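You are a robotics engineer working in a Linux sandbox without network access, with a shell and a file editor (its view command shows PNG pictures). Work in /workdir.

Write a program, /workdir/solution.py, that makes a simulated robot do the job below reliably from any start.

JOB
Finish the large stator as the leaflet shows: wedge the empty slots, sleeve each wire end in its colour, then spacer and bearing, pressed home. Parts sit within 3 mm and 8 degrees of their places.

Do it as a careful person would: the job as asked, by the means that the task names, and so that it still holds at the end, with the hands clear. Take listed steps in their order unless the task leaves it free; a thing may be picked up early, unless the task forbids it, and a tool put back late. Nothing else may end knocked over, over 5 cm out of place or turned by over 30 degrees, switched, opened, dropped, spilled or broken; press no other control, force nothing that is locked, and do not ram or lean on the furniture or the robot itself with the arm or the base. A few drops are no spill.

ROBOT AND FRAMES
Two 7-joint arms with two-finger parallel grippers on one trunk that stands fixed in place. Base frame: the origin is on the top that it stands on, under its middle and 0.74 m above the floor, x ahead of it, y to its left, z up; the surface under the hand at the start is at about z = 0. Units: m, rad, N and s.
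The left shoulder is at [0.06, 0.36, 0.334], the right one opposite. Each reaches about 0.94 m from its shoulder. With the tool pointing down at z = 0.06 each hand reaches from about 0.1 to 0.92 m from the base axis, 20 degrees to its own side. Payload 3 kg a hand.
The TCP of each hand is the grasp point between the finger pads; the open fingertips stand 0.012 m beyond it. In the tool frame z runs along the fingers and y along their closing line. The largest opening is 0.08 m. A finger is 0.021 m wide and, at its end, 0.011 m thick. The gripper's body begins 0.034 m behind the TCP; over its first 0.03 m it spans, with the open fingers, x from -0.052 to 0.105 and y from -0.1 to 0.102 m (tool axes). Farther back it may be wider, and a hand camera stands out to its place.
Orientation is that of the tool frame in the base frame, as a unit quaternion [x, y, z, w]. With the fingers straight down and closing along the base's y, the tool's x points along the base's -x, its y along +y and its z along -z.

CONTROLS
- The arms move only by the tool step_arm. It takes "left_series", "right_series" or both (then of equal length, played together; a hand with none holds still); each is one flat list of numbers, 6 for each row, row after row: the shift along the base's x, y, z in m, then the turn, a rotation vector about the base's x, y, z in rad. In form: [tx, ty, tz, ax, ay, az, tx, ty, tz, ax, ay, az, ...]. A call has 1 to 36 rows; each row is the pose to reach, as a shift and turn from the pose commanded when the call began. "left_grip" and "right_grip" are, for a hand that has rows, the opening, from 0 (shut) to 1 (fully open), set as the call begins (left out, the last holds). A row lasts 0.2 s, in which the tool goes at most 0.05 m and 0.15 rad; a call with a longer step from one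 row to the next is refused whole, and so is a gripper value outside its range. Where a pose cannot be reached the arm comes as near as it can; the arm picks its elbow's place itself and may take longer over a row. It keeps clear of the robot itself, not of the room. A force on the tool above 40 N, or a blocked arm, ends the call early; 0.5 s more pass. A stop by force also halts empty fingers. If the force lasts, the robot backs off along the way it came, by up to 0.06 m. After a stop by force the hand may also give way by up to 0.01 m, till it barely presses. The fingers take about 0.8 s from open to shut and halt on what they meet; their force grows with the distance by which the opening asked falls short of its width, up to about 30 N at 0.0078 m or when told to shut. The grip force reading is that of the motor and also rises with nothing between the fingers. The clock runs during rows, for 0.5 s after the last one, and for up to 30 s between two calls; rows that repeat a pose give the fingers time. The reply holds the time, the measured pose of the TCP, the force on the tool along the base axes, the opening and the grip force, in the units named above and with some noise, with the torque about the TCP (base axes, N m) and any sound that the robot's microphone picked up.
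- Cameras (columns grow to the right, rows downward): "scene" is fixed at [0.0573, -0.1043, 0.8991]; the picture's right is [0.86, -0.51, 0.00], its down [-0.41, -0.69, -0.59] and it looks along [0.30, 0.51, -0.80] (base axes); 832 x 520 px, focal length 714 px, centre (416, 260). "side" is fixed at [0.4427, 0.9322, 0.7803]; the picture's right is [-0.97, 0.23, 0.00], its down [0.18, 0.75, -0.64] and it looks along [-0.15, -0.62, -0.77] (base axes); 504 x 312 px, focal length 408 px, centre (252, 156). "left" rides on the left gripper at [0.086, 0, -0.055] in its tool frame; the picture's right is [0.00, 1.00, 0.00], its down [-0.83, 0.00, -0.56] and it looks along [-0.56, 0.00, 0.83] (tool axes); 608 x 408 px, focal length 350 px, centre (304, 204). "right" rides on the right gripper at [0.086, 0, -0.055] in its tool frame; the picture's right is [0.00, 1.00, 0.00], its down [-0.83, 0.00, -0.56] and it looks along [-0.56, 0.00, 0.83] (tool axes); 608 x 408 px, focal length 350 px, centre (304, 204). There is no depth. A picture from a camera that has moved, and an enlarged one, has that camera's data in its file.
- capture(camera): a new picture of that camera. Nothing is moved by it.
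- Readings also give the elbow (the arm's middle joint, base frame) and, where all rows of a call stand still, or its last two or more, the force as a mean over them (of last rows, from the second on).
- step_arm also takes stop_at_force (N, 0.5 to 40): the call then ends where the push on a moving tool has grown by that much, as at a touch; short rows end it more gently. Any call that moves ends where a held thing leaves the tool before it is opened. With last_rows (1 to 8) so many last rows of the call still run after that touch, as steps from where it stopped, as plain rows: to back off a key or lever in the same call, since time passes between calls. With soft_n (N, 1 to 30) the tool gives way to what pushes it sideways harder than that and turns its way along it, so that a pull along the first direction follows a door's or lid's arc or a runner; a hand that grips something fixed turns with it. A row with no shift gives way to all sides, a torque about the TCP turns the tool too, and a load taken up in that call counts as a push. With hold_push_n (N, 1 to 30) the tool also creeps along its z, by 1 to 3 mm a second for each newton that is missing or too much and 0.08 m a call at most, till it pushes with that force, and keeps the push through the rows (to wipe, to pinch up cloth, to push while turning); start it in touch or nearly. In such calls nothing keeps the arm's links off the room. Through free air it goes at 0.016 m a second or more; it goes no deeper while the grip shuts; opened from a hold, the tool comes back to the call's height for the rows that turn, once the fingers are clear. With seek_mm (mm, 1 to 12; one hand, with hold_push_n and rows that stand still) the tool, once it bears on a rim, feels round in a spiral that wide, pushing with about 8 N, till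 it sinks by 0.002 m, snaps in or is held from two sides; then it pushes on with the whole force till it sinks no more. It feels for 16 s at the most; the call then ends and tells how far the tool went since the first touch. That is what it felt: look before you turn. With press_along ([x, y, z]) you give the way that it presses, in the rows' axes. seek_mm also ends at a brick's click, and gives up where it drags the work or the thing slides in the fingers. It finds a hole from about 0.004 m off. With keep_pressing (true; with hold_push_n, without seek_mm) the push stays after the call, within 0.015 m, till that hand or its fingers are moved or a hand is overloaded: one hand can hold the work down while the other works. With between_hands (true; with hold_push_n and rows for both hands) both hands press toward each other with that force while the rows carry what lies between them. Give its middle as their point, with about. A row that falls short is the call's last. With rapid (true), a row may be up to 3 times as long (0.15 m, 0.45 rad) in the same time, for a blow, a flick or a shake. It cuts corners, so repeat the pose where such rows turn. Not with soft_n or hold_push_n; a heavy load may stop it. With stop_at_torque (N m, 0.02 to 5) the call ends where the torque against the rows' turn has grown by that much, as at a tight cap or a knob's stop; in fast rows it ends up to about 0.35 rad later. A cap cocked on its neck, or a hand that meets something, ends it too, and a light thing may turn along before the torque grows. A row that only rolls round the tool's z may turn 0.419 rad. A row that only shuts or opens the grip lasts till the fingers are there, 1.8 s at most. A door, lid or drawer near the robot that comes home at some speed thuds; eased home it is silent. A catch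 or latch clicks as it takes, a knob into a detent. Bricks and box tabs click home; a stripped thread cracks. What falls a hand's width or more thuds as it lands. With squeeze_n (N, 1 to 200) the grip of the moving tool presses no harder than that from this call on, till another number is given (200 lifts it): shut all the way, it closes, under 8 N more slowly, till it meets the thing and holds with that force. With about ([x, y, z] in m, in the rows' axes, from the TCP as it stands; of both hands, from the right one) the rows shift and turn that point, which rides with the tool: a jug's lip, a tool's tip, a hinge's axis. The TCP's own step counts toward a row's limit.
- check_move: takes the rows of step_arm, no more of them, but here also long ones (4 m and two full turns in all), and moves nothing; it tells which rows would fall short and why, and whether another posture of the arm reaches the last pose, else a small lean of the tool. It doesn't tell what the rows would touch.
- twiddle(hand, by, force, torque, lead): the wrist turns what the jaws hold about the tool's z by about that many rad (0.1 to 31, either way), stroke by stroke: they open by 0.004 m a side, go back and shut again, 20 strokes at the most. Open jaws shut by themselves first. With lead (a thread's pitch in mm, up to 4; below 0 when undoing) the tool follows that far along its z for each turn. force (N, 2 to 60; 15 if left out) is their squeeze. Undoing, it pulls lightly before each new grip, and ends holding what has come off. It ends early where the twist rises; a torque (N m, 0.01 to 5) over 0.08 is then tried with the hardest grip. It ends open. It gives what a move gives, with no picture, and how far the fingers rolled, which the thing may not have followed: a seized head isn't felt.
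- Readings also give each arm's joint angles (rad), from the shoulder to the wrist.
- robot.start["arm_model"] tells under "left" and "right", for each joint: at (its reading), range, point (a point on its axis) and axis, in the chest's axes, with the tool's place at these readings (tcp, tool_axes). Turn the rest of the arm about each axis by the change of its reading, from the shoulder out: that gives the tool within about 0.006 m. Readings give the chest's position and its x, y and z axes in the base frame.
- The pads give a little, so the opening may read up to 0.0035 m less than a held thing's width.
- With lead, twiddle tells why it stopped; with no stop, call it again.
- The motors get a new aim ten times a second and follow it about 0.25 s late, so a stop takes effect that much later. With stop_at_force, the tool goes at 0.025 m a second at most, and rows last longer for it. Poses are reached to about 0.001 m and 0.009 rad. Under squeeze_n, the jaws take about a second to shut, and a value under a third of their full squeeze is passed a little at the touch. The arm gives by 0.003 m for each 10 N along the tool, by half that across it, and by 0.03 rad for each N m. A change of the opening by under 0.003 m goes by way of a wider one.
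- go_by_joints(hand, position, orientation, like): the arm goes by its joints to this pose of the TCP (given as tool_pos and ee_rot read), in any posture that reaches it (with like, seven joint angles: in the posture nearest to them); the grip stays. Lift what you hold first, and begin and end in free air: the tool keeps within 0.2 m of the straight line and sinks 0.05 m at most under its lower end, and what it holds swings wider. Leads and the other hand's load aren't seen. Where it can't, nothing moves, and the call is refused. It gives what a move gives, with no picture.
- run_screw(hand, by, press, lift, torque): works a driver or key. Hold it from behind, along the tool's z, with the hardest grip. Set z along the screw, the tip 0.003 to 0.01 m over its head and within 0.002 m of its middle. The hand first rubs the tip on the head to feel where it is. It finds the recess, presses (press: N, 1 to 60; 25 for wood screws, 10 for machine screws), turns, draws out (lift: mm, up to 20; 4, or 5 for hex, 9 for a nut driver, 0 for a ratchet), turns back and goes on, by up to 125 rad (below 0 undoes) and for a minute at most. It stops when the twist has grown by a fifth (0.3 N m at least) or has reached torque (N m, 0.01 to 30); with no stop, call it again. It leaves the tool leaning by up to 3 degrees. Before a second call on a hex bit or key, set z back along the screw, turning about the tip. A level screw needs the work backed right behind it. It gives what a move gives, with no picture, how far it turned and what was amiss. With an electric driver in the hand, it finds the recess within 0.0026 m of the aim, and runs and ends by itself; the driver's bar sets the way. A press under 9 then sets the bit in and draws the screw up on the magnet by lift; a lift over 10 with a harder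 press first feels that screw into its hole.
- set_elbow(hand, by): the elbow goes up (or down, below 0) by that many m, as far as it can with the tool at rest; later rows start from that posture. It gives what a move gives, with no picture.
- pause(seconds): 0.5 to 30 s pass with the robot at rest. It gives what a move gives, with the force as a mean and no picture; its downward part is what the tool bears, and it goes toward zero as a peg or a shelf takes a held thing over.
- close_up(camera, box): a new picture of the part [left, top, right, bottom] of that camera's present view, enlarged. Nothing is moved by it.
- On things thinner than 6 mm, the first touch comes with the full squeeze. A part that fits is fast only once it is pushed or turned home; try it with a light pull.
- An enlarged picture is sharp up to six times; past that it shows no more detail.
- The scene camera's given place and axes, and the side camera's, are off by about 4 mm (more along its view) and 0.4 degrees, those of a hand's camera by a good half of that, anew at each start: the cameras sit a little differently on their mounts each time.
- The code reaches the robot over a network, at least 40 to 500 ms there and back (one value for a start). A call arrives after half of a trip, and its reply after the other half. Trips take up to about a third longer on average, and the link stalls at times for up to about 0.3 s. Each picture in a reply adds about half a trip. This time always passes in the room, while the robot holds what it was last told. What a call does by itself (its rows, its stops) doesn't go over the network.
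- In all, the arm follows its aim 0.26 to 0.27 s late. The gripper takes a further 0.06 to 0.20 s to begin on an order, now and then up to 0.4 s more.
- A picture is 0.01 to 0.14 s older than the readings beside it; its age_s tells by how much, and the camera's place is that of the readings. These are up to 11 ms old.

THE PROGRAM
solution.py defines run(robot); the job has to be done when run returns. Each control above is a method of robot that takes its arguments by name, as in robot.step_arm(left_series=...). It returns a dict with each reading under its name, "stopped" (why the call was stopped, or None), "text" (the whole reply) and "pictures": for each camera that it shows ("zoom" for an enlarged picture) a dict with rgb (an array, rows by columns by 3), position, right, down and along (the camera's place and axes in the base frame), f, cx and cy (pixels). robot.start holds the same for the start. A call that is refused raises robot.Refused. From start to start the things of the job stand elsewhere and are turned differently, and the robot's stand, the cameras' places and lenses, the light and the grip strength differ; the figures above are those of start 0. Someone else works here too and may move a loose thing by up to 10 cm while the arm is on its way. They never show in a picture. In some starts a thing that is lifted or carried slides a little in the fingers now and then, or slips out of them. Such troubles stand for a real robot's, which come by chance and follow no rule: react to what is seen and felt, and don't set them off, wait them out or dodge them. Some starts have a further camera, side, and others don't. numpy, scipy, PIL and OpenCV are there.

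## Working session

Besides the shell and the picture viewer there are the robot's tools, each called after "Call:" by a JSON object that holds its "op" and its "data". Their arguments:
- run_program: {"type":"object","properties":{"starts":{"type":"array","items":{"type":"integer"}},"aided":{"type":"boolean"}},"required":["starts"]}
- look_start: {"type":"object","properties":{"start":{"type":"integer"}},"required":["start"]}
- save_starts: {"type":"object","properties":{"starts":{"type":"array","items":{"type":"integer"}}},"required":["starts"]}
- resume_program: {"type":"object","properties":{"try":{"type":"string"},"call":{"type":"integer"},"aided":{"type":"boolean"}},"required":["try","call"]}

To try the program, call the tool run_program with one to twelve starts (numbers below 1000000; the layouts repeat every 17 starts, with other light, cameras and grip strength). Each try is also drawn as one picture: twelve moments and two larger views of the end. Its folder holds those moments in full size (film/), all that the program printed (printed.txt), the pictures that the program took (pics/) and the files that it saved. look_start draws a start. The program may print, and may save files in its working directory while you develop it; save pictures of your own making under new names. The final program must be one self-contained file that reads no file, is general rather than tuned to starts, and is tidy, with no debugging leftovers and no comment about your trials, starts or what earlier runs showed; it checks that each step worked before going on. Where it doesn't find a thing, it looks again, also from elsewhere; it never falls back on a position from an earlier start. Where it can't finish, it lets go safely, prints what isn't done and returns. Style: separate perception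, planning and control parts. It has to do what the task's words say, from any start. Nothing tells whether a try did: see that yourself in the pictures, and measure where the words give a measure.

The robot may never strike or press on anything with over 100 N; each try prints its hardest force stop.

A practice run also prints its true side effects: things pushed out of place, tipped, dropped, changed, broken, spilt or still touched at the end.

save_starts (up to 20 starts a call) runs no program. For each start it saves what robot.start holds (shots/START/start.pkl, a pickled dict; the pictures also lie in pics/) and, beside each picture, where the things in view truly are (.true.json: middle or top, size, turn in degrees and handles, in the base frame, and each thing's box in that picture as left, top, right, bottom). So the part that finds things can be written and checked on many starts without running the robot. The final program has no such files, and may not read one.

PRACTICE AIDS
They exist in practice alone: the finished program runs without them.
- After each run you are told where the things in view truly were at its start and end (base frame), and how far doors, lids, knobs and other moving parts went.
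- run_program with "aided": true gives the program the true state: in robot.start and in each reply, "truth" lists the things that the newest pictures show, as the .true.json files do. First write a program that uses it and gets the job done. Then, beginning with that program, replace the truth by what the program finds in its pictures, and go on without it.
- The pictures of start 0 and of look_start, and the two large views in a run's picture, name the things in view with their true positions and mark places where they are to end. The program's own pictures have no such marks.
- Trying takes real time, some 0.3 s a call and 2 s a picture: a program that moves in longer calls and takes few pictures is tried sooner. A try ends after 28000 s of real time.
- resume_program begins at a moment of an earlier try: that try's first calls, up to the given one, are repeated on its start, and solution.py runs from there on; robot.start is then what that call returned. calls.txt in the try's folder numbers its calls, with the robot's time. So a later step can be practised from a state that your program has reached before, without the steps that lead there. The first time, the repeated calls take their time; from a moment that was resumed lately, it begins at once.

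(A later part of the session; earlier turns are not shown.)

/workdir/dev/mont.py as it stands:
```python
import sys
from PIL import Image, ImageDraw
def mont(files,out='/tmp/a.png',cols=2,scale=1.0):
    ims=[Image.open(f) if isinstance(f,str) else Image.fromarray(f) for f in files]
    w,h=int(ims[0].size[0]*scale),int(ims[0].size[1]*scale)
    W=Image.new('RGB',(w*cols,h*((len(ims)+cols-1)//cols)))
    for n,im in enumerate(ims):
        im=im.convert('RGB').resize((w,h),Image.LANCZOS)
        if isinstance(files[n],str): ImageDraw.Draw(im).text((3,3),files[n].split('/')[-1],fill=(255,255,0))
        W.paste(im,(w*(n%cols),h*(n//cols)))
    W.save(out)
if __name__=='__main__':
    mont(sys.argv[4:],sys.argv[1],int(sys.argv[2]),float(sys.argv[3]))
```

```bash
cd /workdir; cat src/40_control.py src/90_debug.py; cat dev/lg.sh dev/b.sh
```

```text
# ==========================================================================
# Control: one arm with its gripper and camera
# ==========================================================================

GUARD = 8.0      # a way down ends at this force


def floats(values):
    return [float(value) for value in np.ravel(values)]


class Arm:
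    def __init__(self, robot, hand, planner):
        self.robot, self.hand, self.planner = robot, hand, planner
        self.reply = robot.start
        self.aim = self.pose
        self.load, self.gripped = None, 0.0      # the held part's corners in the tool frame, and the opening on it
        self.mount, self.cast = None, np.zeros(2)
        self.view = robot.start['pictures'][hand]
        self.view_size = np.array(self.view['rgb'].shape[1::-1])
        self.camera = np.linalg.inv(pose(self.pose[:3, 3], planner.chains[hand].tool[:3, :3])) @ camera_pose(self.view)

    def reading(self, name):
        return np.array(self.reply[f'{self.hand}_{name}'])

    @property
    def pose(self):
        return pose(self.reading('tool_pos'), Rotation.from_quat(self.reading('ee_rot')).as_matrix())

    @property
    def posture(self):
        return self.reading('joint angles')

    @property
    def width(self):
        return float(self.reading('width'))

    def note(self, reply, goal):
        """Take in the reply to a move towards the goal.  Returns why it stopped early, or None."""
        self.reply = reply
        self.planner.postures[self.hand] = self.posture
        stopped = reply['stopped'] or ('out of reach' if 'out of reach' in reply['text'] else None)
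        self.aim = self.pose if stopped else goal
        if stopped and 'changed' not in stopped: log('  STOP',stopped,self.pose[:3,3],goal[:3,3]) #DBG
        if self.load is not None and (self.width < self.gripped / 2 or 'left the tool' in reply['text']):
            self.load = None
            raise Slip('the part slipped out of the fingers')
        return stopped

    def travel(self, posture, goal=None):
        """Go through free air to this posture, or to the tool pose that it stands for."""
        route = self.planner.route(self.hand, self.posture, posture, hand_boxes(self.width, self.load))
        if route is None:
            log('  no route',self.hand,self.posture.tolist(),posture.round(3).tolist()) #DBG
            raise Setback('there is no clear way for the arm')
        for stop in route:
            self.hop(stop, goal if stop is route[-1] else None)

    def hop(self, posture, goal=None):
        """Go straight to a posture by the joints.

        Close to the robot's own body that is refused: such a hop is halved, and its last bit goes by rows.
        """
        tool = self.planner.chains[self.hand].forward(posture[None])[0][0] if goal is None else goal
        try:
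            stopped = self.note(self.robot.go_by_joints(
                hand=self.hand, position=floats(tool[:3, 3]), like=floats(posture),
                orientation=floats(Rotation.from_matrix(tool[:3, :3]).as_quat())), tool)
        except self.robot.Refused:
            log('  refused',self.posture,posture) #DBG
            if np.abs(posture - self.posture).max() > 0.4 and np.linalg.norm(tool - self.aim) > 0.15:
                self.hop((self.posture + posture) / 2)
                return self.hop(posture, goal)
            stopped = self.move(tool) if self.reaches(tool) else 'out of reach'
        if np.abs(self.posture-posture).max()>.15: log('  other posture',self.posture,posture) #DBG
        if stopped:
            raise Setback(f'the arm did not get there ({stopped})')

    def rows(self, goal, step):
        """Rows of step_arm for a straight line from the commanded pose to the goal."""
        move, twist = goal[:3, 3] - self.aim[:3, 3], rotation_between(self.aim, goal)
        count = int(np.clip(np.ceil(max(np.linalg.norm(move) / step, np.linalg.norm(twist) / 0.1)), 1, 33))
        return np.linspace(0, 1, count + 1)[1:, None] * np.r_[move, twist]

    def reaches(self, goal):
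        reply = self.robot.check_move(**{f'{self.hand}_series': floats(self.rows(goal, 0.02))})
        if reply.get(f'{self.hand} hand would fall short'): log('  short',self.pose[:3,3],goal[:3,3],self.posture,reply['text']) #DBG
        return not reply.get(f'{self.hand} hand would fall short')

    def move(self, goal, step=0.02, rest=0, opening=None, force=None):
        """Move in a straight line, then rest for some rows.  Returns why it stopped early, or None."""
        rows = self.rows(goal, step)
        order = {f'{self.hand}_series': floats(np.vstack([rows] + [rows[-1]] * rest))}
        if opening is not None:
            order[f'{self.hand}_grip'] = float(min(opening / FULL_OPENING, 1))
        if force is not None:
            order['stop_at_force'] = force
        return self.note(self.robot.step_arm(**order), goal)

    def glide(self, goal):
        """Move through what should be free air, feeling for things in the way, and come to rest."""
        stopped = self.move(goal, 5 * MM, rest=2, force=GUARD)
        if stopped:
            raise Setback(f'something is in the way ({stopped})')

    def rise(self, height):
        """Go straight up to this height, slowly at first."""
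        for z, step in ((min(self.aim[2, 3] + 25 * MM, height), 5 * MM), (height, 0.02)):
            if z > self.aim[2, 3] + MM:
                self.move(shift(z=z - self.aim[2, 3]) @ self.aim, step)

    def grip(self, opening):
        """Set the fingers to this opening, and wait for them and the arm to come to rest."""
        self.move(self.aim, rest=1, opening=opening)

    def let_go(self, opening):
        self.load = None
        self.grip(opening)

    def picture(self, data):
        return Picture(data, np.eye(4) if self.mount is None else self.mount, self.cast)

    def close_up(self, corner, size):
        box = np.round(np.r_[corner, corner + size]).astype(int).tolist()
        self.last=self.robot.close_up(camera=self.hand, box=box); return self.last['pictures']['zoom'] #DBG
        return self.robot.close_up(camera=self.hand, box=box)['pictures']['zoom']

    def look(self, points):
        """A picture enlarged as far as it still holds these points."""
        local = carried(np.linalg.inv(self.pose @ self.camera), np.array(points))
        pixels = [self.view['cx'], self.view['cy']] + self.view['f'] * local[:, :2] / np.maximum(local[:, 2:], 0.01)
        size = self.view_size * np.clip((np.ptp(pixels, axis=0) / self.view_size).max(), 0.2, 1)
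        middle = (pixels.min(0) + pixels.max(0)) / 2
        return self.picture(self.close_up(np.clip(middle - size / 2, 0, self.view_size - size), size))

    def overview(self):
        """The camera's whole view at twice its size, from four enlarged quarters."""
        half = self.view_size // 2
        quarters = [[self.close_up(half * (column, row), half) for column in (0, 1)] for row in (0, 1)]
        rgb = np.vstack([np.hstack([quarter['rgb'] for quarter in row]) for row in quarters])
        picture = self.picture(dict(quarters[0][0], rgb=rgb))
        picture.balance()
        self.cast = picture.cast
        return picture

    def tool_in(self, picture):
        """Where the tool stood when its camera took the picture."""
        return picture.given @ np.linalg.inv(self.camera)




from PIL import Image as _Image
_count=[0]
np.set_printoptions(suppress=True,precision=3,linewidth=200,legacy='1.25')
def show(name,picture,edges):
    im=np.clip(picture.rgb,0,255).astype(np.uint8)
    for u in picture.project(edges[:,:3]): cv2.circle(im,tuple(int(v) for v in np.round(np.clip(u,-1e4,1e4)*8)),8,(0,255,0),-1,cv2.LINE_AA,3)
    _count[0]+=1; _Image.fromarray(im).save('d%03d_%s.jpg'%(_count[0],name),quality=90)
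def log(*a):
    with open('log.txt','a') as f: print(*a,file=f)

def things_of(reply):
    T=reply.get('truth') or []
    return T.get('things',[]) if isinstance(T,dict) else T
def true_held(reply,frame,part):
    mid=carried(frame,np.array([0,0,-part.shape.length/2]))
    for t in things_of(reply):
        if part.shape.name in t['name'] and np.linalg.norm(mid-t['centre'])<.02 and 'rack' not in t['name']:
            log('    TRUE-est',((t['centre']-mid)*1e3).round(1),'tilt',t.get('tilt'),'est tilt',round(np.arccos(min(1,frame[2,2]))/DEG,1))
def truth(robot,scene):
    for t in things_of(robot.capture(camera='scene')):
        if any(k in t['name'] for k in('wedge','sleeve','spacer','shielded','large stator')) and (t.get('tilt') or 'rack' in t['name']): log('    T',t['name'],t['centre'],t['yaw'],t['tilt'])
def log_plan(tag,seat,t,job):
    log(tag,seat,t.pick.hand,round(t.cost,2),'tilt',round(np.arcsin(t.pick.low[2,0])/DEG),round(np.arcsin(t.place.low[2,0])/DEG),'w',round(t.grip.width*1e3),'side' if t.grip.hover else '','t',job.arm.reply['time'])
def maybe_drop(job,part): pass
#!/bin/bash
# compact log: dev/lg.sh run-prefix [pattern]
for d in /workdir/runs/$1*; do echo "== $(basename $d) $(cat $d/printed.txt | tail -3)"; grep -E "${2:-SETBACK|TRUE|^[a-z]|    T |refused|short|no route|other post}" $d/log.txt | sed 's/array//g; s/stopped in row/row/; s/the commanded pose.*one//; s/  */ /g' | cut -c1-${W:-200}; done
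#!/bin/bash
cd /workdir; cat src/*.py > solution.py; python3 -m py_compile solution.py && echo built
```

```bash
cd /workdir; cat src/50_job.py
```

```text
# ==========================================================================
# The job
# ==========================================================================

CLEAR_HEIGHT = 0.42
SURVEY_PLACES = ((0.385, 0.25, 0.55), (0.385, 0.48, 0.45), (0.385, 0.05, 0.45), (0.28, 0.28, 0.45))      # of the camera
TOUCH, PUSH, PRESS = 3.5, 7.0, 18.0
PROBES = np.array([(0, 0), (0, 0), (1, 0), (-1, 0), (0, 1), (0, -1), (2, 0), (-2, 0), (1, 0), (-1, 0)]) * 1.2 * MM
COSTLY = 13.0      # a part is rather moved to a bare spot first than taken to its seat by a plan that costs more
MOST_TRIES, MOST_SETBACKS = 8, 20


class Job:
    def __init__(self, robot):
        self.robot, self.scene = robot, Scene()
        self.planner = Planner(robot.start, self.scene)
        self.arms = {hand: Arm(robot, hand, self.planner) for hand in HANDS}
        self.arm = self.arms['right']
        self.stroke = self.transfer = None      # those under way
        self.tries = Counter()

    # Getting about

    def use(self, hand):
        """Let this hand work, with the other one out of its way."""
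        if hand != self.arm.hand:
            self.arm.travel(PARKED[self.arm.hand])
            self.arms[hand].reply = self.arm.reply
            self.arm = self.arms[hand]
        if self.arm.mount is None and self.scene.seats:
            self.study_stator()

    def approach(self, stroke):
        """Go to the top of a stroke, and make sure that the arm can go down it."""
        self.stroke = stroke
        self.arm.travel(stroke.posture, stroke.high)
        if not self.arm.reaches(stroke.low):
            raise Setback('the place is out of reach')

    def withdraw(self):
        """Go back up the stroke that is under way."""
        stroke, self.stroke = self.stroke, None
        if stroke is not None:
            self.arm.rise(stroke.high[2, 3])

    def visit(self, views):
        """Go to one view after another with open fingers, leaving out those that the arm doesn't get to."""
        for view in views:
            try:
                self.arm.travel(view.posture, view.high)
            except Setback:
                continue
            self.arm.grip(FULL_OPENING)
            yield view

    # Looking

    def overviews(self):
        """Pictures of the table from above, from one place after another."""
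        self.use('left')
        for place in SURVEY_PLACES:
            tool = pose(place, [[0, 1, 0], [1, 0, 0], [0, 0, -1]]) @ np.linalg.inv(self.arm.camera)
            for _ in self.visit(self.planner.strokes('left', [tool], FULL_OPENING, shortest=0)):
                yield self.arm.overview()

    def pictures_of(self, points, distances):
        """Close pictures of these points from several sides."""
        views = plan_views(self.planner, self.arm.hand, self.arm.camera, points.mean(0), distances)
        return [self.arm.look(points) for _ in self.visit(views)]

    def stator_outline(self):
        return carried(self.scene.stator, arc((0, 0, RIM_TOP), STATOR_RADIUS + 12 * MM)[:, :3])

    def survey(self):
        """Find the stator, the things round it, and how far the job has come."""
        scene = self.scene
        for picture in self.overviews():
            show('survey',picture,np.zeros((0,6))) #DBG
            stator = find_stator(picture)
            if stator is not None:
                scene.stator = stator
                read_overview(picture, scene)
                self.study_stator()
                picture.camera = picture.given @ self.arm.mount
                read_overview(picture, scene)
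                log('survey',[(p.colour,p.pose[:2,3].round(3)) for p in scene.parts],len(scene.spots),'spots') #DBG
                return
        raise Setback('the stator is not found')

    def study_stator(self):
        """Look at the stator from all sides: that gives its pose, the camera's mount, and the state of the seats."""
        scene = self.scene
        pictures = self.pictures_of(self.stator_outline(), (0.33, 0.21, 0.21, 0.21))
        if len(pictures) < 2:
            raise Setback('the arm gets to no place from where to see the stator')
        scene.stator, self.arm.mount = calibrate(pictures, scene.stator)
        for p in pictures: show('calib',p,placed(self.scene.stator,stator_edges())) #DBG
        if not scene.seats:
            scene.seats = order_seats(self.planner, find_seats(pictures, scene.stator))
        for seat in scene.seats:
            if seat.shape not in RINGS or seat.state != 'home':
                seat.state = seat_state(pictures, scene.stator, seat)

    def sight_stator(self):
        """Measure the stator anew from where the hand is.  Returns the picture."""
        picture = self.arm.look(self.stator_outline())
        self.scene.stator = measure_stator(picture, self.scene.stator)
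        return picture

    def sight_held(self, part, held):
        """Measure anew how a part sits in the fingers."""
        arm = self.arm
        picture = arm.look(box_round(arm.pose @ held, part.shape, 10 * MM))
        held = measure_held(picture, arm.tool_in(picture), part, held, arm.width)
        true_held(arm.last,arm.tool_in(picture)@held,part) #DBG
        return held

    def search(self, seat):
        """Find a part for the seat, wherever it stands or lies."""
        scene, shape = self.scene, seat.shape
        for picture in self.overviews():
            show('search',picture,np.zeros((0,6))) #DBG
            racks, parts = find_racks(picture, scene.stator)
            scene.racks += [rack for rack in racks if all(gap(rack, known) > RACK_WIDTH / 2 for known in scene.racks)]
            parts = [part for part in parts if part.colour == seat.colour]
            if parts:
                return parts
            guesses = guess_lying(picture, scene, shape, seat.colour)
            guesses += guess_flat(picture, scene, shape, seat.colour) if shape in RINGS else []
            guesses = [guess for guess in guesses if gap(guess.middle, scene.stator) > 8 * MM]
            zooms = [self.arm.look(box_round(guess.pose, shape, 15 * MM)) for guess in guesses]
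            ranked = sorted(((*measure_loose([zoom], guess), zoom) for zoom, guess in zip(zooms, guesses)),
                            key=lambda entry: -entry[0])
            for _, guess, zoom in [entry for entry in ranked if entry[0] > 0.2][:3]:
                pictures = self.pictures_of(box_round(guess.pose, shape, 20 * MM), (0.23, 0.23))
                score, part = measure_loose([zoom] + pictures, guess)
                if score > 0.33:
                    truth(self.robot,scene) #DBG
                    return [part]
        truth(self.robot,scene) #DBG
        raise Setback('no part for it is found')

    # Handling

    def take(self, transfer):
        """Pick the part up.  Returns how it sits in the tool."""
        self.use(transfer.pick.hand)
        arm, part, grip, stroke = self.arm, transfer.part, transfer.grip, transfer.pick
        arm.grip(grip.width + APPROACH)
        self.approach(stroke)
        goal = shift(z=-grip.hover) @ stroke.low
        planned = part.pose = goal @ grip.held
        arm.glide(shift(z=SHORT_STROKE) @ stroke.low)
        pictures = [arm.look(box_round(part.pose, part.shape, 10 * MM))]
        part.pose = measure_part(pictures, part)
        goal = pose(part.pose[:3, 3]) @ turn(z=rotation_between(planned, part.pose)[2]) @ pose(-planned[:3, 3]) @ goal
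        arm.glide(shift(z=22 * MM) @ goal)
        stopped = ( #DBG
        arm.move(shift(z=-grip.hover) @ goal, MM if grip.hover else 3 * MM, rest=2, force=TOUCH if grip.hover else 5.0)
        ) #DBG
        log('  pick err',((arm.pose-goal)[:3,3]*1e3).round(2),bool(stopped),arm.reading('contact_force')) #DBG
        if arm.pose[2, 3] > goal[2, 3] + 3 * MM:
            raise Setback('the fingers met something')
        pictures.append(arm.look(box_round(part.pose, part.shape, 6 * MM)))
        part.pose = measure_part(pictures, part)
        arm.grip(0)
        log('  width',arm.width,arm.reading('contact_force')) #DBG
        if not max(grip.width - 3 * MM, 0.8 * MM) < arm.width < grip.width + MM + grip.hover:
            arm.grip(grip.width + APPROACH)
            raise Setback('the grip missed')
        seen = np.linalg.inv(arm.pose) @ part.pose      # the pads centre and square it, but for its swing
        held = pose(seen[:3, 3] * [1, 0, 1]) @ turn(y=rotation_between(grip.held, seen)[1]) @ pose(axes=grip.held[:3, :3])
        log('  held0',((held-grip.held)[:3,3]*1e3).round(2),(rotation_between(grip.held,held)/DEG).round(1)) #DBG
        self.scene.parts.remove(part)
        self.transfer, arm.load, arm.gripped = transfer, box_round(held, part.shape, 4 * MM), arm.width
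        self.withdraw()
        maybe_drop(self,part) #DBG
        return held

    def put_down(self, stroke):
        """Lower the held part till it touches, and let it go."""
        arm = self.arm
        self.approach(stroke)
        arm.glide(shift(z=20 * MM) @ stroke.low)
        arm.move(shift(z=-10 * MM) @ stroke.low, 1.5 * MM, force=TOUCH)
        log('  put err',((arm.pose-stroke.low)[:3,3]*1e3).round(2)) #DBG
        arm.let_go(self.transfer.grip.width + APPROACH)
        self.withdraw()

    def tool_at(self, seat, top, held, probe=(0, 0)):
        """The tool's pose, on the stroke under way, that has the part's top at this height over its seat."""
        heading = symmetries(seat.shape)[self.stroke.index]
        return seat.pose(self.scene.stator, top) @ heading @ shift(*probe) @ np.linalg.inv(held)

    def feel_in(self, seat, part, held, probe):
        """Lower the part into its seat, this far off the aim.  Returns whether the seat has caught it, and how it is held."""
        arm, shape = self.arm, seat.shape
        over = shape.entry + shape.length

        def foot():
            entry = seat.pose(self.scene.stator, shape.entry)
            return carried(np.linalg.inv(entry) @ arm.pose @ held, np.array([0, 0, -shape.length]))

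        stopped = (arm.move(self.tool_at(seat, over + 3 * MM, held, probe), 3 * MM, rest=1, force=TOUCH)
                   or arm.move(self.tool_at(seat, over - 4 * MM, held, probe), 0.7 * MM, force=TOUCH))
        log('  entry',probe*1e3,(foot()*1e3).round(2),bool(stopped),arm.reading('contact_force')) #DBG
        if not stopped or (shape not in RINGS and foot()[2] < -1.5 * MM):
            arm.move(self.tool_at(seat, shape.release, held, probe), 1.5 * MM, rest=1, force=PUSH)
            log('  down',(foot()*1e3).round(2),bool(arm.reply['stopped']),arm.reading('contact_force')) #DBG
        if foot()[2] > -shape.caught:
            return False, held
        held = self.sight_held(part, held)
        log('  foot',(foot()*1e3).round(2)) #DBG
        return foot()[2] < -shape.caught and np.linalg.norm(foot()[:2]) < 3 * MM, held

    def insert(self, seat, transfer, held):
        """Bring the held part into its seat, and let it go there."""
        arm, part, grip, shape = self.arm, transfer.part, transfer.grip, seat.shape
        self.approach(transfer.place)
        for probe in PROBES:
            tool = self.tool_at(seat, shape.entry + shape.length + 15 * MM, held)
            too_low = RIM_TOP + 70 * MM - (tool @ arm.camera)[2, 3]
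            arm.glide(shift(z=max(min(too_low, self.stroke.high[2, 3] - tool[2, 3]), 0)) @ tool)
            self.sight_stator()
            held = self.sight_held(part, held)
            caught = False
            if np.linalg.norm(rotation_between(grip.held, held)) < 7 * DEG:
                caught, held = self.feel_in(seat, part, held, probe)
            if caught:
                arm.let_go(grip.width + LETTING_GO)
                self.withdraw()
                return
            arm.rise(self.tool_at(seat, shape.entry + shape.length + 8 * MM, held)[2, 3])
            if np.linalg.norm(rotation_between(grip.held, held)) >= 7 * DEG:
                self.withdraw()
                grip = replace(grip, held=held)
                places = plan_places(self.planner, arm.hand, seat, grip)
                if not places:
                    raise Setback('the part has swung too far in the fingers')
                self.approach(places[0])
        raise Setback('the part does not go in')

    def press(self, seat):
        """Press the part home with the fingertips, and feel where it then stands."""
        stroke, shape = plan_press(self.planner, seat, self.arm.hand), seat.shape
        if stroke is None:
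            raise Setback('neither hand can press there')
        planned = np.linalg.inv(self.scene.stator) @ shift(z=-HOVER) @ stroke.low
        self.use(stroke.hand)
        arm = self.arm
        arm.grip(shape.straddle)
        self.approach(stroke)
        above = shift(z=shape.entry + shape.length - shape.home + 3 * MM)
        arm.glide(above @ self.scene.stator @ planned)
        self.sight_stator()
        home = self.scene.stator @ planned
        arm.glide(above @ home)
        stopped = arm.move(shift(z=-9 * MM) @ home, 1.2 * MM, force=PRESS)
        proud = arm.pose[2, 3] - home[2, 3]
        log('press',seat,round(proud*1e3,2),bool(stopped),'snap' in arm.reply['text'],'tilt',round(np.arcsin(home[2,0])/DEG)) #DBG
        if not stopped or abs(proud) > 2.5 * MM:
            raise Setback(f'pressed, the fingertips stand {proud / MM:.1f} mm above its home')
        seat.state = 'home'
        self.withdraw()

    # The order of things

    def advance(self, seat):
        """Do the next step for this seat: press its part home, fit it, or first move it to a better place."""
        scene = self.scene
        if seat.state == 'on':
            return self.press(seat)
        if seat.shape in RINGS and self.tries[seat] > 2:      # look at it closely this time
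            scene.parts = [part for part in scene.parts if part.colour != seat.colour]
        if not any(part.colour == seat.colour for part in scene.parts):
            scene.parts += self.search(seat)
        parts = [part for part in scene.parts if part.colour == seat.colour]
        transfer = plan_transfer(self.planner, parts, seat, self.arm.hand)
        if transfer is None or transfer.cost > COSTLY:
            relocation = plan_relocation(self.planner, parts[0], seat, self.arm.hand)
            if relocation is not None:
                log_plan('RELOCATE',seat,relocation,self) #DBG
                self.take(relocation)
                return self.put_down(relocation.place)
        if transfer is None:
            raise Setback('neither hand can bring the part there')
        log_plan('',seat,transfer,self) #DBG
        self.insert(seat, transfer, self.take(transfer))
        self.arm.grip(self.arm.width + APPROACH)
        seat.state = 'on' if seat.shape in RINGS else seat_state([self.sight_stator()], scene.stator, seat)
        if seat.state == 'empty':
            raise Setback('the part is not seen in its seat')

    def back_off(self):
        """Get the hand clear, and lay down what it holds: on a bare spot, or else where it came from."""
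        self.withdraw()
        if self.arm.load is not None:
            transfer = self.transfer
            puts = plan_put_downs(self.planner, transfer.part, transfer.grip, transfer.pick)
            self.put_down(puts[0] if puts else transfer.pick)

    def next_seat(self):
        """The first seat that is not done and still has tries left.  The bearing waits for the spacer."""
        for seat in self.scene.seats:
            if seat.state != 'home' and self.tries[seat] < MOST_TRIES:
                return seat
            if seat.state != 'home' and seat.shape is SPACER:
                break
        return None

    def work(self):
        """Take stock, then fill the seats in their order, till a look at the stator shows nothing more to do."""
        self.back_off()
        self.survey()
        while self.next_seat() is not None:
            while (seat := self.next_seat()) is not None:
                self.tries[seat] += 1
                self.advance(seat)
            self.study_stator()

    def do(self):
        for arm in self.arms.values():
            arm.rise(CLEAR_HEIGHT)
        for _ in range(MOST_SETBACKS):
            try:
                self.work()
                break
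            except (Setback, self.robot.Refused) as setback:
                print(f'{self.next_seat() or "Taking stock"}: {setback}')
                log('SETBACK',self.next_seat(),setback,'t',self.arm.reply['time'],'tcp',self.arm.pose[:3,3],'w',self.arm.width) #DBG
                show('setback',self.arm.picture(self.robot.capture(camera=self.arm.hand)['pictures'][self.arm.hand]),np.zeros((0,6))) #DBG
                if self.stroke is not None and not isinstance(setback, Slip):
                    self.planner.failed.append(self.stroke)
        try:
            self.back_off()
            self.arm.travel(PARKED[self.arm.hand])
        except (Setback, self.robot.Refused) as setback:
            print(f'Clearing the hands: {setback}')

    def undone(self):
        return [str(seat) for seat in self.scene.seats if seat.state != 'home'] if self.scene.seats else ['everything']


def run(robot):
    job = Job(robot)
    job.do()
    print('Not done: ' + ', '.join(job.undone()) if job.undone() else 'The stator is finished.')
    log('END',job.undone(),'t',job.arm.reply['time']) #DBG
```

```bash
cd /workdir; wc -l runs/027_start23/log.txt; cat runs/027_start23/printed.txt; grep -n -E "held |TRUE|^ ?[a-z]|SETBACK|entry|foot|down" runs/027_start23/log.txt | grep -v -E "seat |stator " | sed 's/array//g; s/  */ /g' | cut -c1-210 | head -130
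```

```text
553 runs/027_start23/log.txt
black sleeve: the part is not seen in its seat
black sleeve: the part is not where it was seen
black sleeve: no part for it is found
black sleeve: no part for it is found
black sleeve: no part for it is found
black sleeve: no part for it is found
black sleeve: no part for it is found
red sleeve: no part for it is found
Not done: black sleeve
2:calibrate [-2.16 -3.28 -0. 0. -0. -0.3 -2.42 1.57 -3.87 6.51 0.86 3.73] [0.78, 0.7, 0.79, 0.73]
3:collars {'black': [2.299999952316284, 0.0, 0.0, 0.0], 'red': [0.0, 3.700000047683716, 0.0, 0.0], 'yellow': [0.0, 0.0, 3.9000000953674316, 0.0], 'blue': [0.0, 0.0, 0.0, 3.700000047683716]}
14:survey [('white', ([0.303, 0.271])), ('white', ([0.317, 0.309])), ('white', ([0.331, 0.346])), ('white', ([0.345, 0.384])), ('yellow', ([ 0.262, -0.139])), ('black', ([ 0.269, -0.099])), ('red', ([ 0.276, -0
15: wedge at 0 degrees left 2.11 tilt 23 23 w 11 t 48.5
22: held white (0.67, ([ 0.24, 0.01, -0.44]), ([ 0. , -0.5, -0. ])) (0.67, ([-1.81, 0.12, 4.35]), ([-0.1, -5.5, 0. ]))
23: TRUE-est [ 0.2 0.5 -0.4] tilt 1 est tilt 0.5
24: entry [0. 0.] [-0.1 0.24 -3.93] False [-0.1 -0.2 0.5]
25: down [-0.5 0.44 -6.13] False [ 1.3 0.2 -0.5]
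26: held white (0.47, ([-0.3 , 0.06, 0.14]), ([-0.1, 2.7, -0. ])) (0.55, ([-2.58, 0.08, 5.41]), ([ -0.1, -12.4, 0. ]))
27: TRUE-est [0.3 0.2 0.1] tilt 0 est tilt 2.9
28: foot [-1.59 0.53 -6.34]
31: wedge at 180 degrees left 2.88 tilt 18 18 w 3 t 120.6
38: held white (0.65, ([ 0.14, 0.02, -0.02]), ([-0.1, -1.4, 0. ])) (0.65, ([ 0.21, 0. , -0.38]), ([-0.1, -0.9, 0. ]))
39: TRUE-est [-0.4 0.1 -0.6] tilt 0 est tilt 1.6
40: entry [0. 0.] [ 0.42 0.1 -3.85] False [ 0.3 -0.9 0.7]
41: down [ 0.52 0.2 -5.35] False [ 0.2 -0.5 -0.3]
42: held white (0.64, ([ 0.01, -0.07, -0.02]), ([-0.1, -0. , 0. ])) (0.6, ([-0.69, -0.02, 2.31]), ([-0. , -3.1, 0. ]))
43: TRUE-est [ 0.2 0.9 -0.7] tilt 2 est tilt 0.3
44: foot [ 0.57 0.2 -5.32]
47: wedge at 90 degrees left 2.99 tilt 18 18 w 3 t 168.5
54: held white (0.6, ([-0.03, -0.03, 0.03]), ([-0.1, 0.2, 0. ])) (0.59, ([-0.1 , -0.02, 0.38]), ([-0.1, -0.3, 0. ]))
55: TRUE-est [ 0.5 0.4 -1.1] tilt 0 est tilt 0.2
56: entry [0. 0.] [-0.22 0.51 -3.52] False [0.4 0.5 0.5]
57: down [-0.22 -0.05 -5.82] False [ 0.2 -0.5 0.4]
58: held white (0.59, ([-0.1 , 0. , 0.06]), ([-0.1, 0.9, 0. ])) (0.61, ([-0.1 , -0.01, 0.02]), ([-0.1, 1. , 0. ]))
59: TRUE-est [ 0.3 0.5 -0.4] tilt 0 est tilt 1.0
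60: foot [-0.17 0.32 -5.91]
63: wedge at 270 degrees right 2.88 tilt 0 0 w 11 t 213.3
64:calibrate [ 1.24 0.56 0. 0. -0. 0.08 -0.07 -1.96 -1.53 2.8 3.52 -2.37] [0.74, 0.68, 0.7, 0.76]
81: held white (0.78, ([0.04, 0.28, 0.07]), ([-0.2, -0.5, 0. ])) (0.78, ([0.05, 0.28, 0.07]), ([-0.2, -0.5, 0. ]))
82: TRUE-est [-0.9 0. 0.1] tilt 1 est tilt 0.5
83: entry [0. 0.] [ 0.24 0.2 -4.14] False [-0.1 0.3 0.4]
84: down [ 0.24 -0.2 -5.54] False [-1.9 0.7 2.1]
85: held white (0.59, ([ 0. , -0.03, 0.01]), ([-0.1, -0. , -0. ])) (0.65, ([ 0.7 , 0.03, -0.26]), ([-0.1, -7.6, 0. ]))
86: TRUE-est [-1. 0.1 -0.6] tilt 1 est tilt 0.1
87: foot [ 0.24 -0.19 -5.56]
90: black sleeve right 0.78 tilt 0 0 w 7 t 293.2
97: held black (0.5, ([ 0.06, 0.2 , -0.26]), ([-0. , -0.6, 0. ])) (0.68, ([-4.78, -0.38, -5.27]), ([ 0.1, 25.9, 0. ]))
98: TRUE-est [-2. 2. -6.5] tilt 2 est tilt 25.7
100: held black (0.17, ([-0.15, -0.1 , -0.07]), ([0.1, 1.2, 0. ])) (0.71, ([1.54, 0.33, 2.02]), ([ -0.3, -12.8, 0. ]))
101: TRUE-est [-2.5 -0.2 -3.2] tilt 24 est tilt 12.8
103: held black (0.52, ([0.01, 0.11, 0.03]), ([-0.2, -0. , 0. ])) (0.74, ([-1.41, 0.15, -1.4 ]), ([-0.2, 9.4, 0. ]))
104: TRUE-est [-3.5 -0.3 -5.7] tilt 11 est tilt 9.4
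106: held black (0.8, ([-0.2 , -0.09, -0.17]), ([ 0.1, 1.4, -0. ])) (0.8, ([-1.22, -0.08, -0.89]), ([ 0.1, 7.5, -0. ]))
107: TRUE-est [-4.3 1. -5.1] tilt 21 est tilt 1.3
108: entry [-1.2 0. ] [ 0.94 -1.33 -4.41] False [ 0.5 -0.6 -0.4]
109: down [ 0.54 0.16 -11.31] True [-0.8 2.2 0.5]
110: held black (0.49, ([ 0.28, -0.06, 0.25]), ([ 0.1, -2. , -0. ])) (0.43, ([-1.23, -0.1 , -1.11]), ([0.1, 6.3, 0. ]))
111: TRUE-est [-4.2 0.1 -4.5] tilt 22 est tilt 2.2
112: foot [ 0.15 1.06 -11.62]
117:calibrate [ 0.31 -0.4 0. -0. 0. -12.2 -2.27 1.09 -3.75 4.91 -0.22 4.66] [0.74, 0.64, 0.71, 0.69]
128:survey [('yellow', ([ 0.264, -0.139])), ('red', ([ 0.278, -0.06 ])), ('blue', ([ 0.285, -0.021])), ('brass', ([0.415, 0.2 ])), ('steel', ([ 0.395, -0.053]))] 32 spots
149: black sleeve left 1.99 tilt 23 23 w 7 t 498.1
151:SETBACK black sleeve the part is not where it was seen t 513.0 tcp [0.303 0.271 0.095] w 0.0172
153:calibrate [ 0.37 0.69 0. 0. -0. -11.1 -2.3 1.14 -3.72 4.88 0.54 3.38] [0.73, 0.64, 0.69, 0.71]
164:survey [('yellow', ([ 0.264, -0.139])), ('red', ([ 0.278, -0.06 ])), ('blue', ([ 0.285, -0.021])), ('brass', ([0.415, 0.2 ])), ('steel', ([ 0.396, -0.053]))] 33 spots
195:SETBACK black sleeve no part for it is found t 683.5 tcp [0.211 0.452 0.159] w 0.08
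197:calibrate [ 0.42 -0.25 0. 0. -0. -9.81 -2.58 1.32 -3.82 5.82 1.54 2.57] [0.73, 0.63, 0.7, 0.69]
208:survey [('yellow', ([ 0.264, -0.138])), ('red', ([ 0.278, -0.06 ])), ('blue', ([ 0.285, -0.02 ])), ('brass', ([0.415, 0.201])), ('steel', ([ 0.396, -0.052]))] 33 spots
248:SETBACK black sleeve no part for it is found t 910.3 tcp [0.217 0.451 0.16 ] w 0.08
250:calibrate [ 0.33 -0.34 0. 0. -0. -7.8 -2.97 0.69 -3.68 3.19 2.76 0.68] [0.74, 0.64, 0.71, 0.69]
261:survey [('yellow', ([ 0.266, -0.138])), ('red', ([ 0.28 , -0.059])), ('blue', ([ 0.287, -0.02 ])), ('brass', ([0.416, 0.201])), ('steel', ([ 0.397, -0.052]))] 31 spots
293:SETBACK black sleeve no part for it is found t 1108.7 tcp [0.226 0.527 0.139] w 0.08
295:calibrate [ -0.63 -0.43 -0. 0. 0. -13.52 -2.1 1.48 -3.84 6.11 -0.74 5.71] [0.74, 0.64, 0.7, 0.7]
306:survey [('yellow', ([ 0.263, -0.139])), ('red', ([ 0.277, -0.06 ])), ('blue', ([ 0.284, -0.021])), ('brass', ([0.415, 0.2 ])), ('steel', ([ 0.395, -0.053]))] 32 spots
343:SETBACK black sleeve no part for it is found t 1282.3 tcp [0.19 0.531 0.159] w 0.08
345:calibrate [ 0.44 0.63 0. -0. 0. -5.76 -2.76 1.37 -3.76 5.76 2.27 -0.96] [0.73, 0.64, 0.7, 0.69]
356:survey [('yellow', ([ 0.266, -0.139])), ('red', ([ 0.28, -0.06])), ('blue', ([ 0.286, -0.02 ])), ('brass', ([0.415, 0.201])), ('steel', ([ 0.397, -0.052]))] 32 spots
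393:SETBACK black sleeve no part for it is found t 1477.2 tcp [0.26 0.495 0.139] w 0.08
395:calibrate [ -0.55 0.65 -0. 0. -0. -13.51 -2.19 1.16 -3.75 5.21 -0.07 5.85] [0.73, 0.64, 0.7, 0.7]
406:survey [('yellow', ([ 0.264, -0.139])), ('red', ([ 0.278, -0.06 ])), ('blue', ([ 0.285, -0.021])), ('brass', ([0.415, 0.199])), ('steel', ([ 0.395, -0.053]))] 32 spots
450:SETBACK red sleeve no part for it is found t 1667.1 tcp [0.192 0.531 0.159] w 0.08
452:calibrate [ 0.39 -0.5 0. 0. -0. -13.35 -2.15 1. -3.74 4.15 -0.57 5.37] [0.73, 0.64, 0.7, 0.69]
463:survey [('yellow', ([ 0.264, -0.139])), ('red', ([ 0.278, -0.06 ])), ('blue', ([ 0.285, -0.021])), ('brass', ([0.415, 0.199])), ('steel', ([ 0.396, -0.053]))] 43 spots
464: red sleeve left 1.19 tilt 6 6 w 7 t 1709.9
472: held red (0.47, ([-0.01, -0.02, 0.23]), ([-0. , -0.2, 0. ])) (0.48, ([-0.01, 0.01, 0.25]), ([ 0. , -0.3, -0. ]))
473: TRUE-est [-0.2 0.9 0.1] tilt 1 est tilt 0.3
474: entry [0. 0.] [ 0.52 -0.11 -4.81] False [ 0.1 -1.2 -1. ]
475: down [ -0.12 -0.19 -37.41] False [0.1 1.1 0. ]
476: held red (0.22, ([-0.23, 0.08, 0.08]), ([-0.2, 2.6, 0. ])) (0.27, ([-0.23, 0.08, 0.24]), ([-0.2, 2.4, 0. ]))
477: TRUE-est [ 0.6 -0.3 0.4] tilt 1 est tilt 2.8
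478: foot [ 1.06 -0.58 -37.49]
481: yellow sleeve left 0.49 tilt 0 0 w 7 t 1764.5
488: held yellow (0.47, ([-0.05, 0.05, 0.39]), ([-0.1, 0.4, 0. ])) (0.48, ([-3.12, 0.24, 0.27]), ([-0.1, 34. , 0. ]))
489: TRUE-est [ 0.4 0.6 -0.2] tilt 2 est tilt 0.1
490: entry [0. 0.] [-0.22 0.26 -3.91] False [-0.5 0. -0.1]
491: down [ 0.2 -0.02 -36.61] False [-0.5 -0.2 -0.2]
492: held yellow (0.34, ([-0.28, -0.17, 0.22]), ([-0.1, 3.3, 0. ])) (0.29, ([-6.19, 0.3 , -3.97]), ([-0.2, 35.7, 0. ]))
493: TRUE-est [-0.2 -0.8 0.9] tilt 2 est tilt 3.4
494: foot [ -0.68 -1.3 -36.78]
497: blue sleeve left 0.08 tilt 0 0 w 7 t 1807.2
504: held blue (0.52, ([-0. , 0.12, 0.41]), ([ 0.1, -0.1, -0. ])) (0.55, ([-3.03, 0.14, 0.33]), ([-0.1, 33.3, 0. ]))
505: TRUE-est [0.1 1.3 0.7] tilt 1 est tilt 0.3
506: entry [0. 0.] [-0. -0. -3.75] False [-0.1 0.5 -0.2]
507: down [ 0.16 -0.71 -36.95] False [-0.2 0.2 -0.4]
508: held blue (0.28, ([ 0.03, -0.06, 0.03]), ([ 0.1, -0.3, -0. ])) (0.26, ([-6.29, 0.03, -3.9 ]), ([ 0. , 36.1, 0. ]))
509: TRUE-est [0.2 1.3 1.1] tilt 1 est tilt 0.5
510: foot [ 0.2 -0.89 -36.98]
513: brass spacer left 0.54 tilt 0 0 w 22 t 1848.6
520: held brass (0.65, ([0.02, 0.05, 0.18]), ([-0. , -0.2, 0. ])) (0.65, ([0.02, 0.05, 0.18]), ([-0. , -0.2, -0. ]))
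521: TRUE-est [ 0.8 0. -0.1] tilt 0 est tilt 0.4
522: entry [0. 0.] [-0.1 -0.47 -2.56] True [-0.4 0. -0.3]
523: held brass (0.65, ([ 0. , -0.01, 0.01]), ([-0., -0., 0.])) (0.65, ([ 0. , -0.03, 0.01]), ([-0., -0., 0.]))
524: TRUE-est [ 1.1 -0. 0.4] tilt 0 est tilt 0.4
525: foot [-0.1 -0.46 -2.57]
527:press brass spacer -0.41 True False tilt 0
528: steel bearing left 0.44 tilt 0 0 w 32 t 1906.6
535: held steel (0.61, ([ 0.01, 0.05, -0.28]), ([-0.2, -0.1, 0. ])) (0.61, ([ 0.01, 0.06, -0.3 ]), ([-0.2, -0.1, 0. ]))
536: TRUE-est [0.7 0.4 0.5] tilt 0 est tilt 0.5
537: entry [0. 0.] [-0.1 0.12 -4.48] False [-0.5 0.6 -0.9]
538: down [ 0. 0.02 -19.68] False [-1. 1.2 0.1]
539: held steel (0.44, ([0.02, 0.11, 0.05]), ([ 0.1, -0.3, -0. ])) (0.44, ([0.02, 0.08, 0.04]), ([ 0. , -0.2, -0. ]))
540: TRUE-est [ 0.9 -0. 0.6] tilt 0 est tilt 0.4
541: foot [ -0.02 -0.08 -19.73]
543:press steel bearing -0.04 True True tilt 0
544:calibrate [ 0.03 -0.03 -0. 0. -0. 0.96 -2.44 0.94 -3.56 3.86 0.82 4.78] [0.62, 0.61, 0.61, 0.66]
```

```bash
cd /workdir; ls runs/027_start23 | grep held; ls runs/027_start23 | grep -v '^d[0-9]' ; ls runs/027_start23/pics | head -5; ls runs/027_start23/pics | wc -l; df -h /workdir | tail -1
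```

```text
d009_held.jpg
d010_held.jpg
d015_held.jpg
d016_held.jpg
d021_held.jpg
d022_held.jpg
d031_held.jpg
d032_held.jpg
d037_held.jpg
d039_held.jpg
d041_held.jpg
d043_held.jpg
d044_held.jpg
d353_held.jpg
d354_held.jpg
d359_held.jpg
d360_held.jpg
d365_held.jpg
d366_held.jpg
d371_held.jpg
d372_held.jpg
d377_held.jpg
d378_held.jpg
calls.txt
film.png
log.txt
printed.txt
solution.py
0
/dev/vda        252G  1.6G   80G   2% /ls: cannot access 'runs/027_start23/pics': No such file or directory
ls: cannot access 'runs/027_start23/pics': No such file or directory
```

```bash
cd /workdir/runs/027_start23; python3 ../../dev/mont.py /tmp/m.png 4 0.6 d037_held.jpg d039_held.jpg d041_held.jpg d043_held.jpg d044_held.jpg d359_held.jpg d360_held.jpg d365_held.jpg d009_held.jpg d010_held.jpg d015_held.jpg d032_held.jpg
```

```text
(no output)
```

View /tmp/m.png

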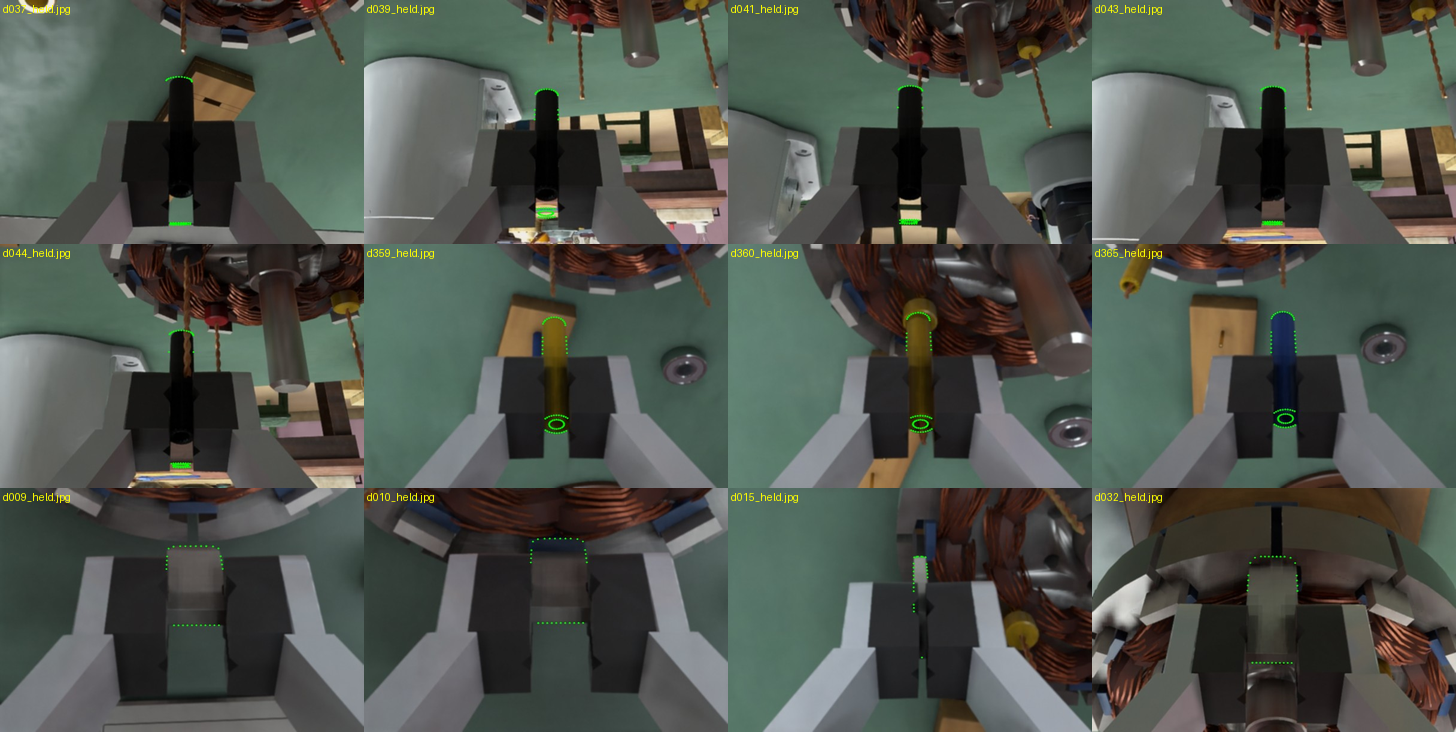

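```bash
cd /workdir/runs/027_start23; ls | grep -E "search|setback|survey" | head -20; ls | grep calib | head -16; sed -n 128,200p log.txt | sed 's/array//g; s/  */ /g' | cut -c1-220 | grep -v "seat "
```

```text
d001_survey.jpg
d046_setback.jpg
d047_survey.jpg
d052_search.jpg
d061_search.jpg
d070_search.jpg
d076_search.jpg
d078_setback.jpg
d079_survey.jpg
d084_search.jpg
d093_search.jpg
d102_search.jpg
d108_search.jpg
d120_setback.jpg
d121_survey.jpg
d126_search.jpg
d137_search.jpg
d146_search.jpg
d155_search.jpg
d170_setback.jpg
d002_calib.jpg
d003_calib.jpg
d004_calib.jpg
d005_calib.jpg
d024_calib.jpg
d025_calib.jpg
d026_calib.jpg
d027_calib.jpg
d048_calib.jpg
d049_calib.jpg
d050_calib.jpg
d051_calib.jpg
d080_calib.jpg
d081_calib.jpg
d082_calib.jpg
d083_calib.jpg
survey [('yellow', ([ 0.264, -0.139])), ('red', ([ 0.278, -0.06 ])), ('blue', ([ 0.285, -0.021])), ('brass', ([0.415, 0.2 ])), ('steel', ([ 0.395, -0.053]))] 32 spots
 lying? black [(0.91, ([0.324, 0.49 , 0. ])), (0.88, ([0.205, 0.499, 0. ])), (0.82, ([0.305, 0.491, 0. ])), (0.79, ([0.251, 0.495, 0. ])), (0.78, ([0.223, 0.497, 0. ]))]
 loose 1 black [0.53] 0.0 [0.328 0.497 0.003] axis [ 1. -0.04 -0. ] y [0.04 1. 0. ]
 loose 1 black [0.24] 1.0 [0.21 0.496 0.003] axis [-0.99 0.15 -0. ] y [-0.15 -0.99 -0. ]
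 loose 1 black [0.13] 0.0 [0.301 0.484 0.003] axis [ 0.99 -0.11 -0. ] y [0.11 0.99 0. ]
 loose 1 black [0.15] 0.05 [0.254 0.489 0.003] axis [ 0.99 -0.12 -0. ] y [0.12 0.99 0. ]
 loose 1 black [0.12] 1.0 [0.226 0.493 0.003] axis [ 0.99 -0.15 -0. ] y [ 0.15 0.99 -0. ]
 loose 3 black [0.19] 0.33 [0.216 0.493 0.018] axis [-0.99 0.05 -0.09] y [-0.05 -1. 0. ]
 lying? black [(0.76, ([0.543, 0.353, 0. ])), (0.65, ([0.642, 0.388, 0. ])), (0.6, ([0.561, 0.353, 0. ])), (0.59, ([0.374, 0.117, 0. ])), (0.58, ([0.643, 0.367, 0. ]))]
 loose 1 black [0.21] 0.0 [0.55 0.352 0.003] axis [1. 0.03 0. ] y [-0.03 1. 0. ]
 loose 1 black [0.0] 0.0 [0.636 0.392 0.003] axis [-0.17 0.98 0. ] y [-0.98 -0.17 0. ]
 loose 1 black [0.28] 0.0 [0.57 0.346 0.003] axis [ 1. 0.04 -0. ] y [-0.04 1. -0. ]
 loose 1 black [0.23] 1.0 [0.371 0.115 0.003] axis [-0. 1. 0.] y [-1. -0. -0.]
 loose 1 black [0.07] 0.0 [0.642 0.368 0.003] axis [0.15 0.99 0. ] y [-0.99 0.15 -0. ]
 loose 3 black [0.19] 0.94 [0.372 0.117 0.006] axis [-0.26 0.76 -0.59] y [-0.95 -0.3 0.03]
 lying? black [(0.62, ([0.314, 0.159, 0.074])), (0.61, ([0.324, 0.109, 0.074])), (0.58, ([ 0.597, -0.126, 0. ])), (0.56, ([ 0.51 , -0.131, 0. ])), (0.54, ([ 0.609, -0.142, 0. ]))]
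 loose 1 black [0.59] 0.33 [0.313 0.16 0.077] axis [-0.78 0.62 -0. ] y [-0.62 -0.78 0. ]
 loose 1 black [0.43] 0.14 [0.329 0.111 0.077] axis [ 0.98 0.21 -0. ] y [-0.21 0.98 0. ]
 loose 1 black [0.31] 0.0 [ 0.6 -0.119 0.003] axis [-0.95 0.31 -0. ] y [-0.31 -0.95 -0. ]
 loose 1 black [0.23] 0.38 [ 0.513 -0.13 0.003] axis [ 0.35 0.94 -0. ] y [-0.94 0.35 0. ]
 loose 1 black [0.39] 0.0 [ 0.612 -0.136 0.003] axis [ 0.34 0.94 -0. ] y [-0.94 0.34 0. ]
 black sleeve left 1.99 tilt 23 23 w 7 t 498.1
 part black 0.11 0.0 [-1.42 0.45 -0. ] [-1.25 -0.09 -0. ]
SETBACK black sleeve the part is not where it was seen t 513.0 tcp [0.303 0.271 0.095] w 0.0172
stator score 0.63
calibrate [ 0.37 0.69 0. 0. -0. -11.1 -2.3 1.14 -3.72 4.88 0.54 3.38] [0.73, 0.64, 0.69, 0.71]
survey [('yellow', ([ 0.264, -0.139])), ('red', ([ 0.278, -0.06 ])), ('blue', ([ 0.285, -0.021])), ('brass', ([0.415, 0.2 ])), ('steel', ([ 0.396, -0.053]))] 33 spots
 lying? black [(0.9, ([0.208, 0.499, 0. ])), (0.87, ([0.321, 0.491, 0. ])), (0.83, ([0.298, 0.492, 0. ])), (0.79, ([0.26 , 0.495, 0. ])), (0.79, ([0.228, 0.497, 0. ]))]
 loose 1 black [0.23] 1.0 [0.212 0.496 0.003] axis [-0.99 0.15 -0. ] y [-0.15 -0.99 0. ]
 loose 1 black [0.51] 0.0 [0.328 0.498 0.003] axis [ 1. -0.04 -0. ] y [0.04 1. 0. ]
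 loose 1 black [0.13] 0.0 [0.3 0.485 0.003] axis [ 0.99 -0.11 0. ] y [ 0.11 0.99 -0. ]
 loose 1 black [0.32] 0.0 [0.263 0.489 0.003] axis [-0.99 0.12 0. ] y [-0.12 -0.99 0. ]
 loose 1 black [0.12] 0.95 [0.229 0.493 0.003] axis [ 0.99 -0.14 -0. ] y [ 0.14 0.99 -0. ]
 loose 3 black [0.24] 0.32 [0.218 0.493 0.017] axis [-0.88 -0.06 -0.46] y [ 0.06 -1. 0.02]
 lying? black [(0.79, ([0.558, 0.354, 0. ])), (0.72, ([0.576, 0.355, 0. ])), (0.71, ([0.374, 0.134, 0. ])), (0.69, ([0.641, 0.368, 0. ])), (0.66, ([0.54 , 0.352, 0. ]))]
 loose 1 black [0.21] 0.0 [0.558 0.353 0.003] axis [1. 0.04 0. ] y [-0.04 1. 0. ]
 loose 1 black [0.22] 0.0 [0.583 0.354 0.003] axis [ 1. 0.04 -0. ] y [-0.04 1. -0. ]
 loose 1 black [0.21] 1.0 [0.371 0.125 0.003] axis [-0. 1. -0.] y [-1. -0. -0.]
 loose 1 black [0.07] 0.0 [0.637 0.369 0.003] axis [0.14 0.99 0. ] y [-0.99 0.14 -0. ]
 loose 1 black [0.27] 0.0 [0.542 0.345 0.003] axis [ 1. 0.04 -0. ] y [-0.04 1. -0. ]
 loose 3 black [0.18] 0.95 [0.372 0.123 0.007] axis [-0.22 0.78 -0.58] y [-0.96 -0.27 0. ]
 lying? black [(0.66, ([0.314, 0.159, 0.074])), (0.61, ([0.32 , 0.107, 0.074])), (0.58, ([ 0.597, -0.125, 0. ])), (0.56, ([ 0.509, -0.131, 0. ])), (0.55, ([0.329, 0.149, 0.074]))]
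 loose 1 black [0.56] 0.33 [0.313 0.16 0.077] axis [-0.78 0.62 -0. ] y [-0.62 -0.78 -0. ]
 loose 1 black [0.41] 0.0 [0.327 0.101 0.077] axis [1. 0.1 0. ] y [-0.1 1. 0. ]
 loose 1 black [0.3] 0.0 [ 0.6 -0.119 0.003] axis [-0.95 0.31 -0. ] y [-0.31 -0.95 0. ]
 loose 1 black [0.2] 0.43 [ 0.514 -0.129 0.003] axis [ 0.34 0.94 -0. ] y [-0.94 0.34 0. ]
 loose 1 black [0.25] 0.05 [0.325 0.145 0.077] axis [-0.96 0.29 0. ] y [-0.29 -0.96 0. ]
 lying? black [(0.87, ([0.324, 0.491, 0. ])), (0.84, ([ 0.034, -0.032, 0. ])), (0.84, ([0.306, 0.492, 0. ])), (0.83, ([0.196, 0.5 , 0. ])), (0.78, ([0.216, 0.497, 0. ]))]
 loose 1 black [0.38] 0.0 [0.331 0.498 0.003] axis [ 1. -0.05 0. ] y [0.05 1. 0. ]
 loose 1 black [0.11] 0.57 [ 0.038 -0.029 0.003] axis [ 0.74 0.68 -0. ] y [-0.68 0.74 0. ]
 loose 1 black [0.18] 0.0 [0.299 0.484 0.003] axis [ 0.99 -0.1 -0. ] y [0.1 0.99 0. ]
 loose 1 black [0.28] 0.95 [0.19 0.499 0.003] axis [-0.99 0.17 -0. ] y [-0.17 -0.99 -0. ]
 loose 1 black [0.23] 1.0 [0.219 0.495 0.003] axis [-0.99 0.15 -0. ] y [-0.15 -0.99 -0. ]
 loose 3 black [0.24] 0.32 [0.192 0.494 0.014] axis [-0.98 0.18 -0. ] y [-0.18 -0.98 -0. ]
 loose 3 black [0.19] 0.71 [0.221 0.495 0.001] axis [-0.9 0.31 -0.29] y [-0.34 -0.94 0.03]
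 T black sleeve [0.313, 0.16, 0.077] 52.0 90
 T wedge rack [0.325, 0.327, 0.008] -110.0 0
SETBACK black sleeve no part for it is found t 683.5 tcp [0.211 0.452 0.159] w 0.08
stator score 0.64
calibrate [ 0.42 -0.25 0. 0. -0. -9.81 -2.58 1.32 -3.82 5.82 1.54 2.57] [0.73, 0.63, 0.7, 0.69]
```

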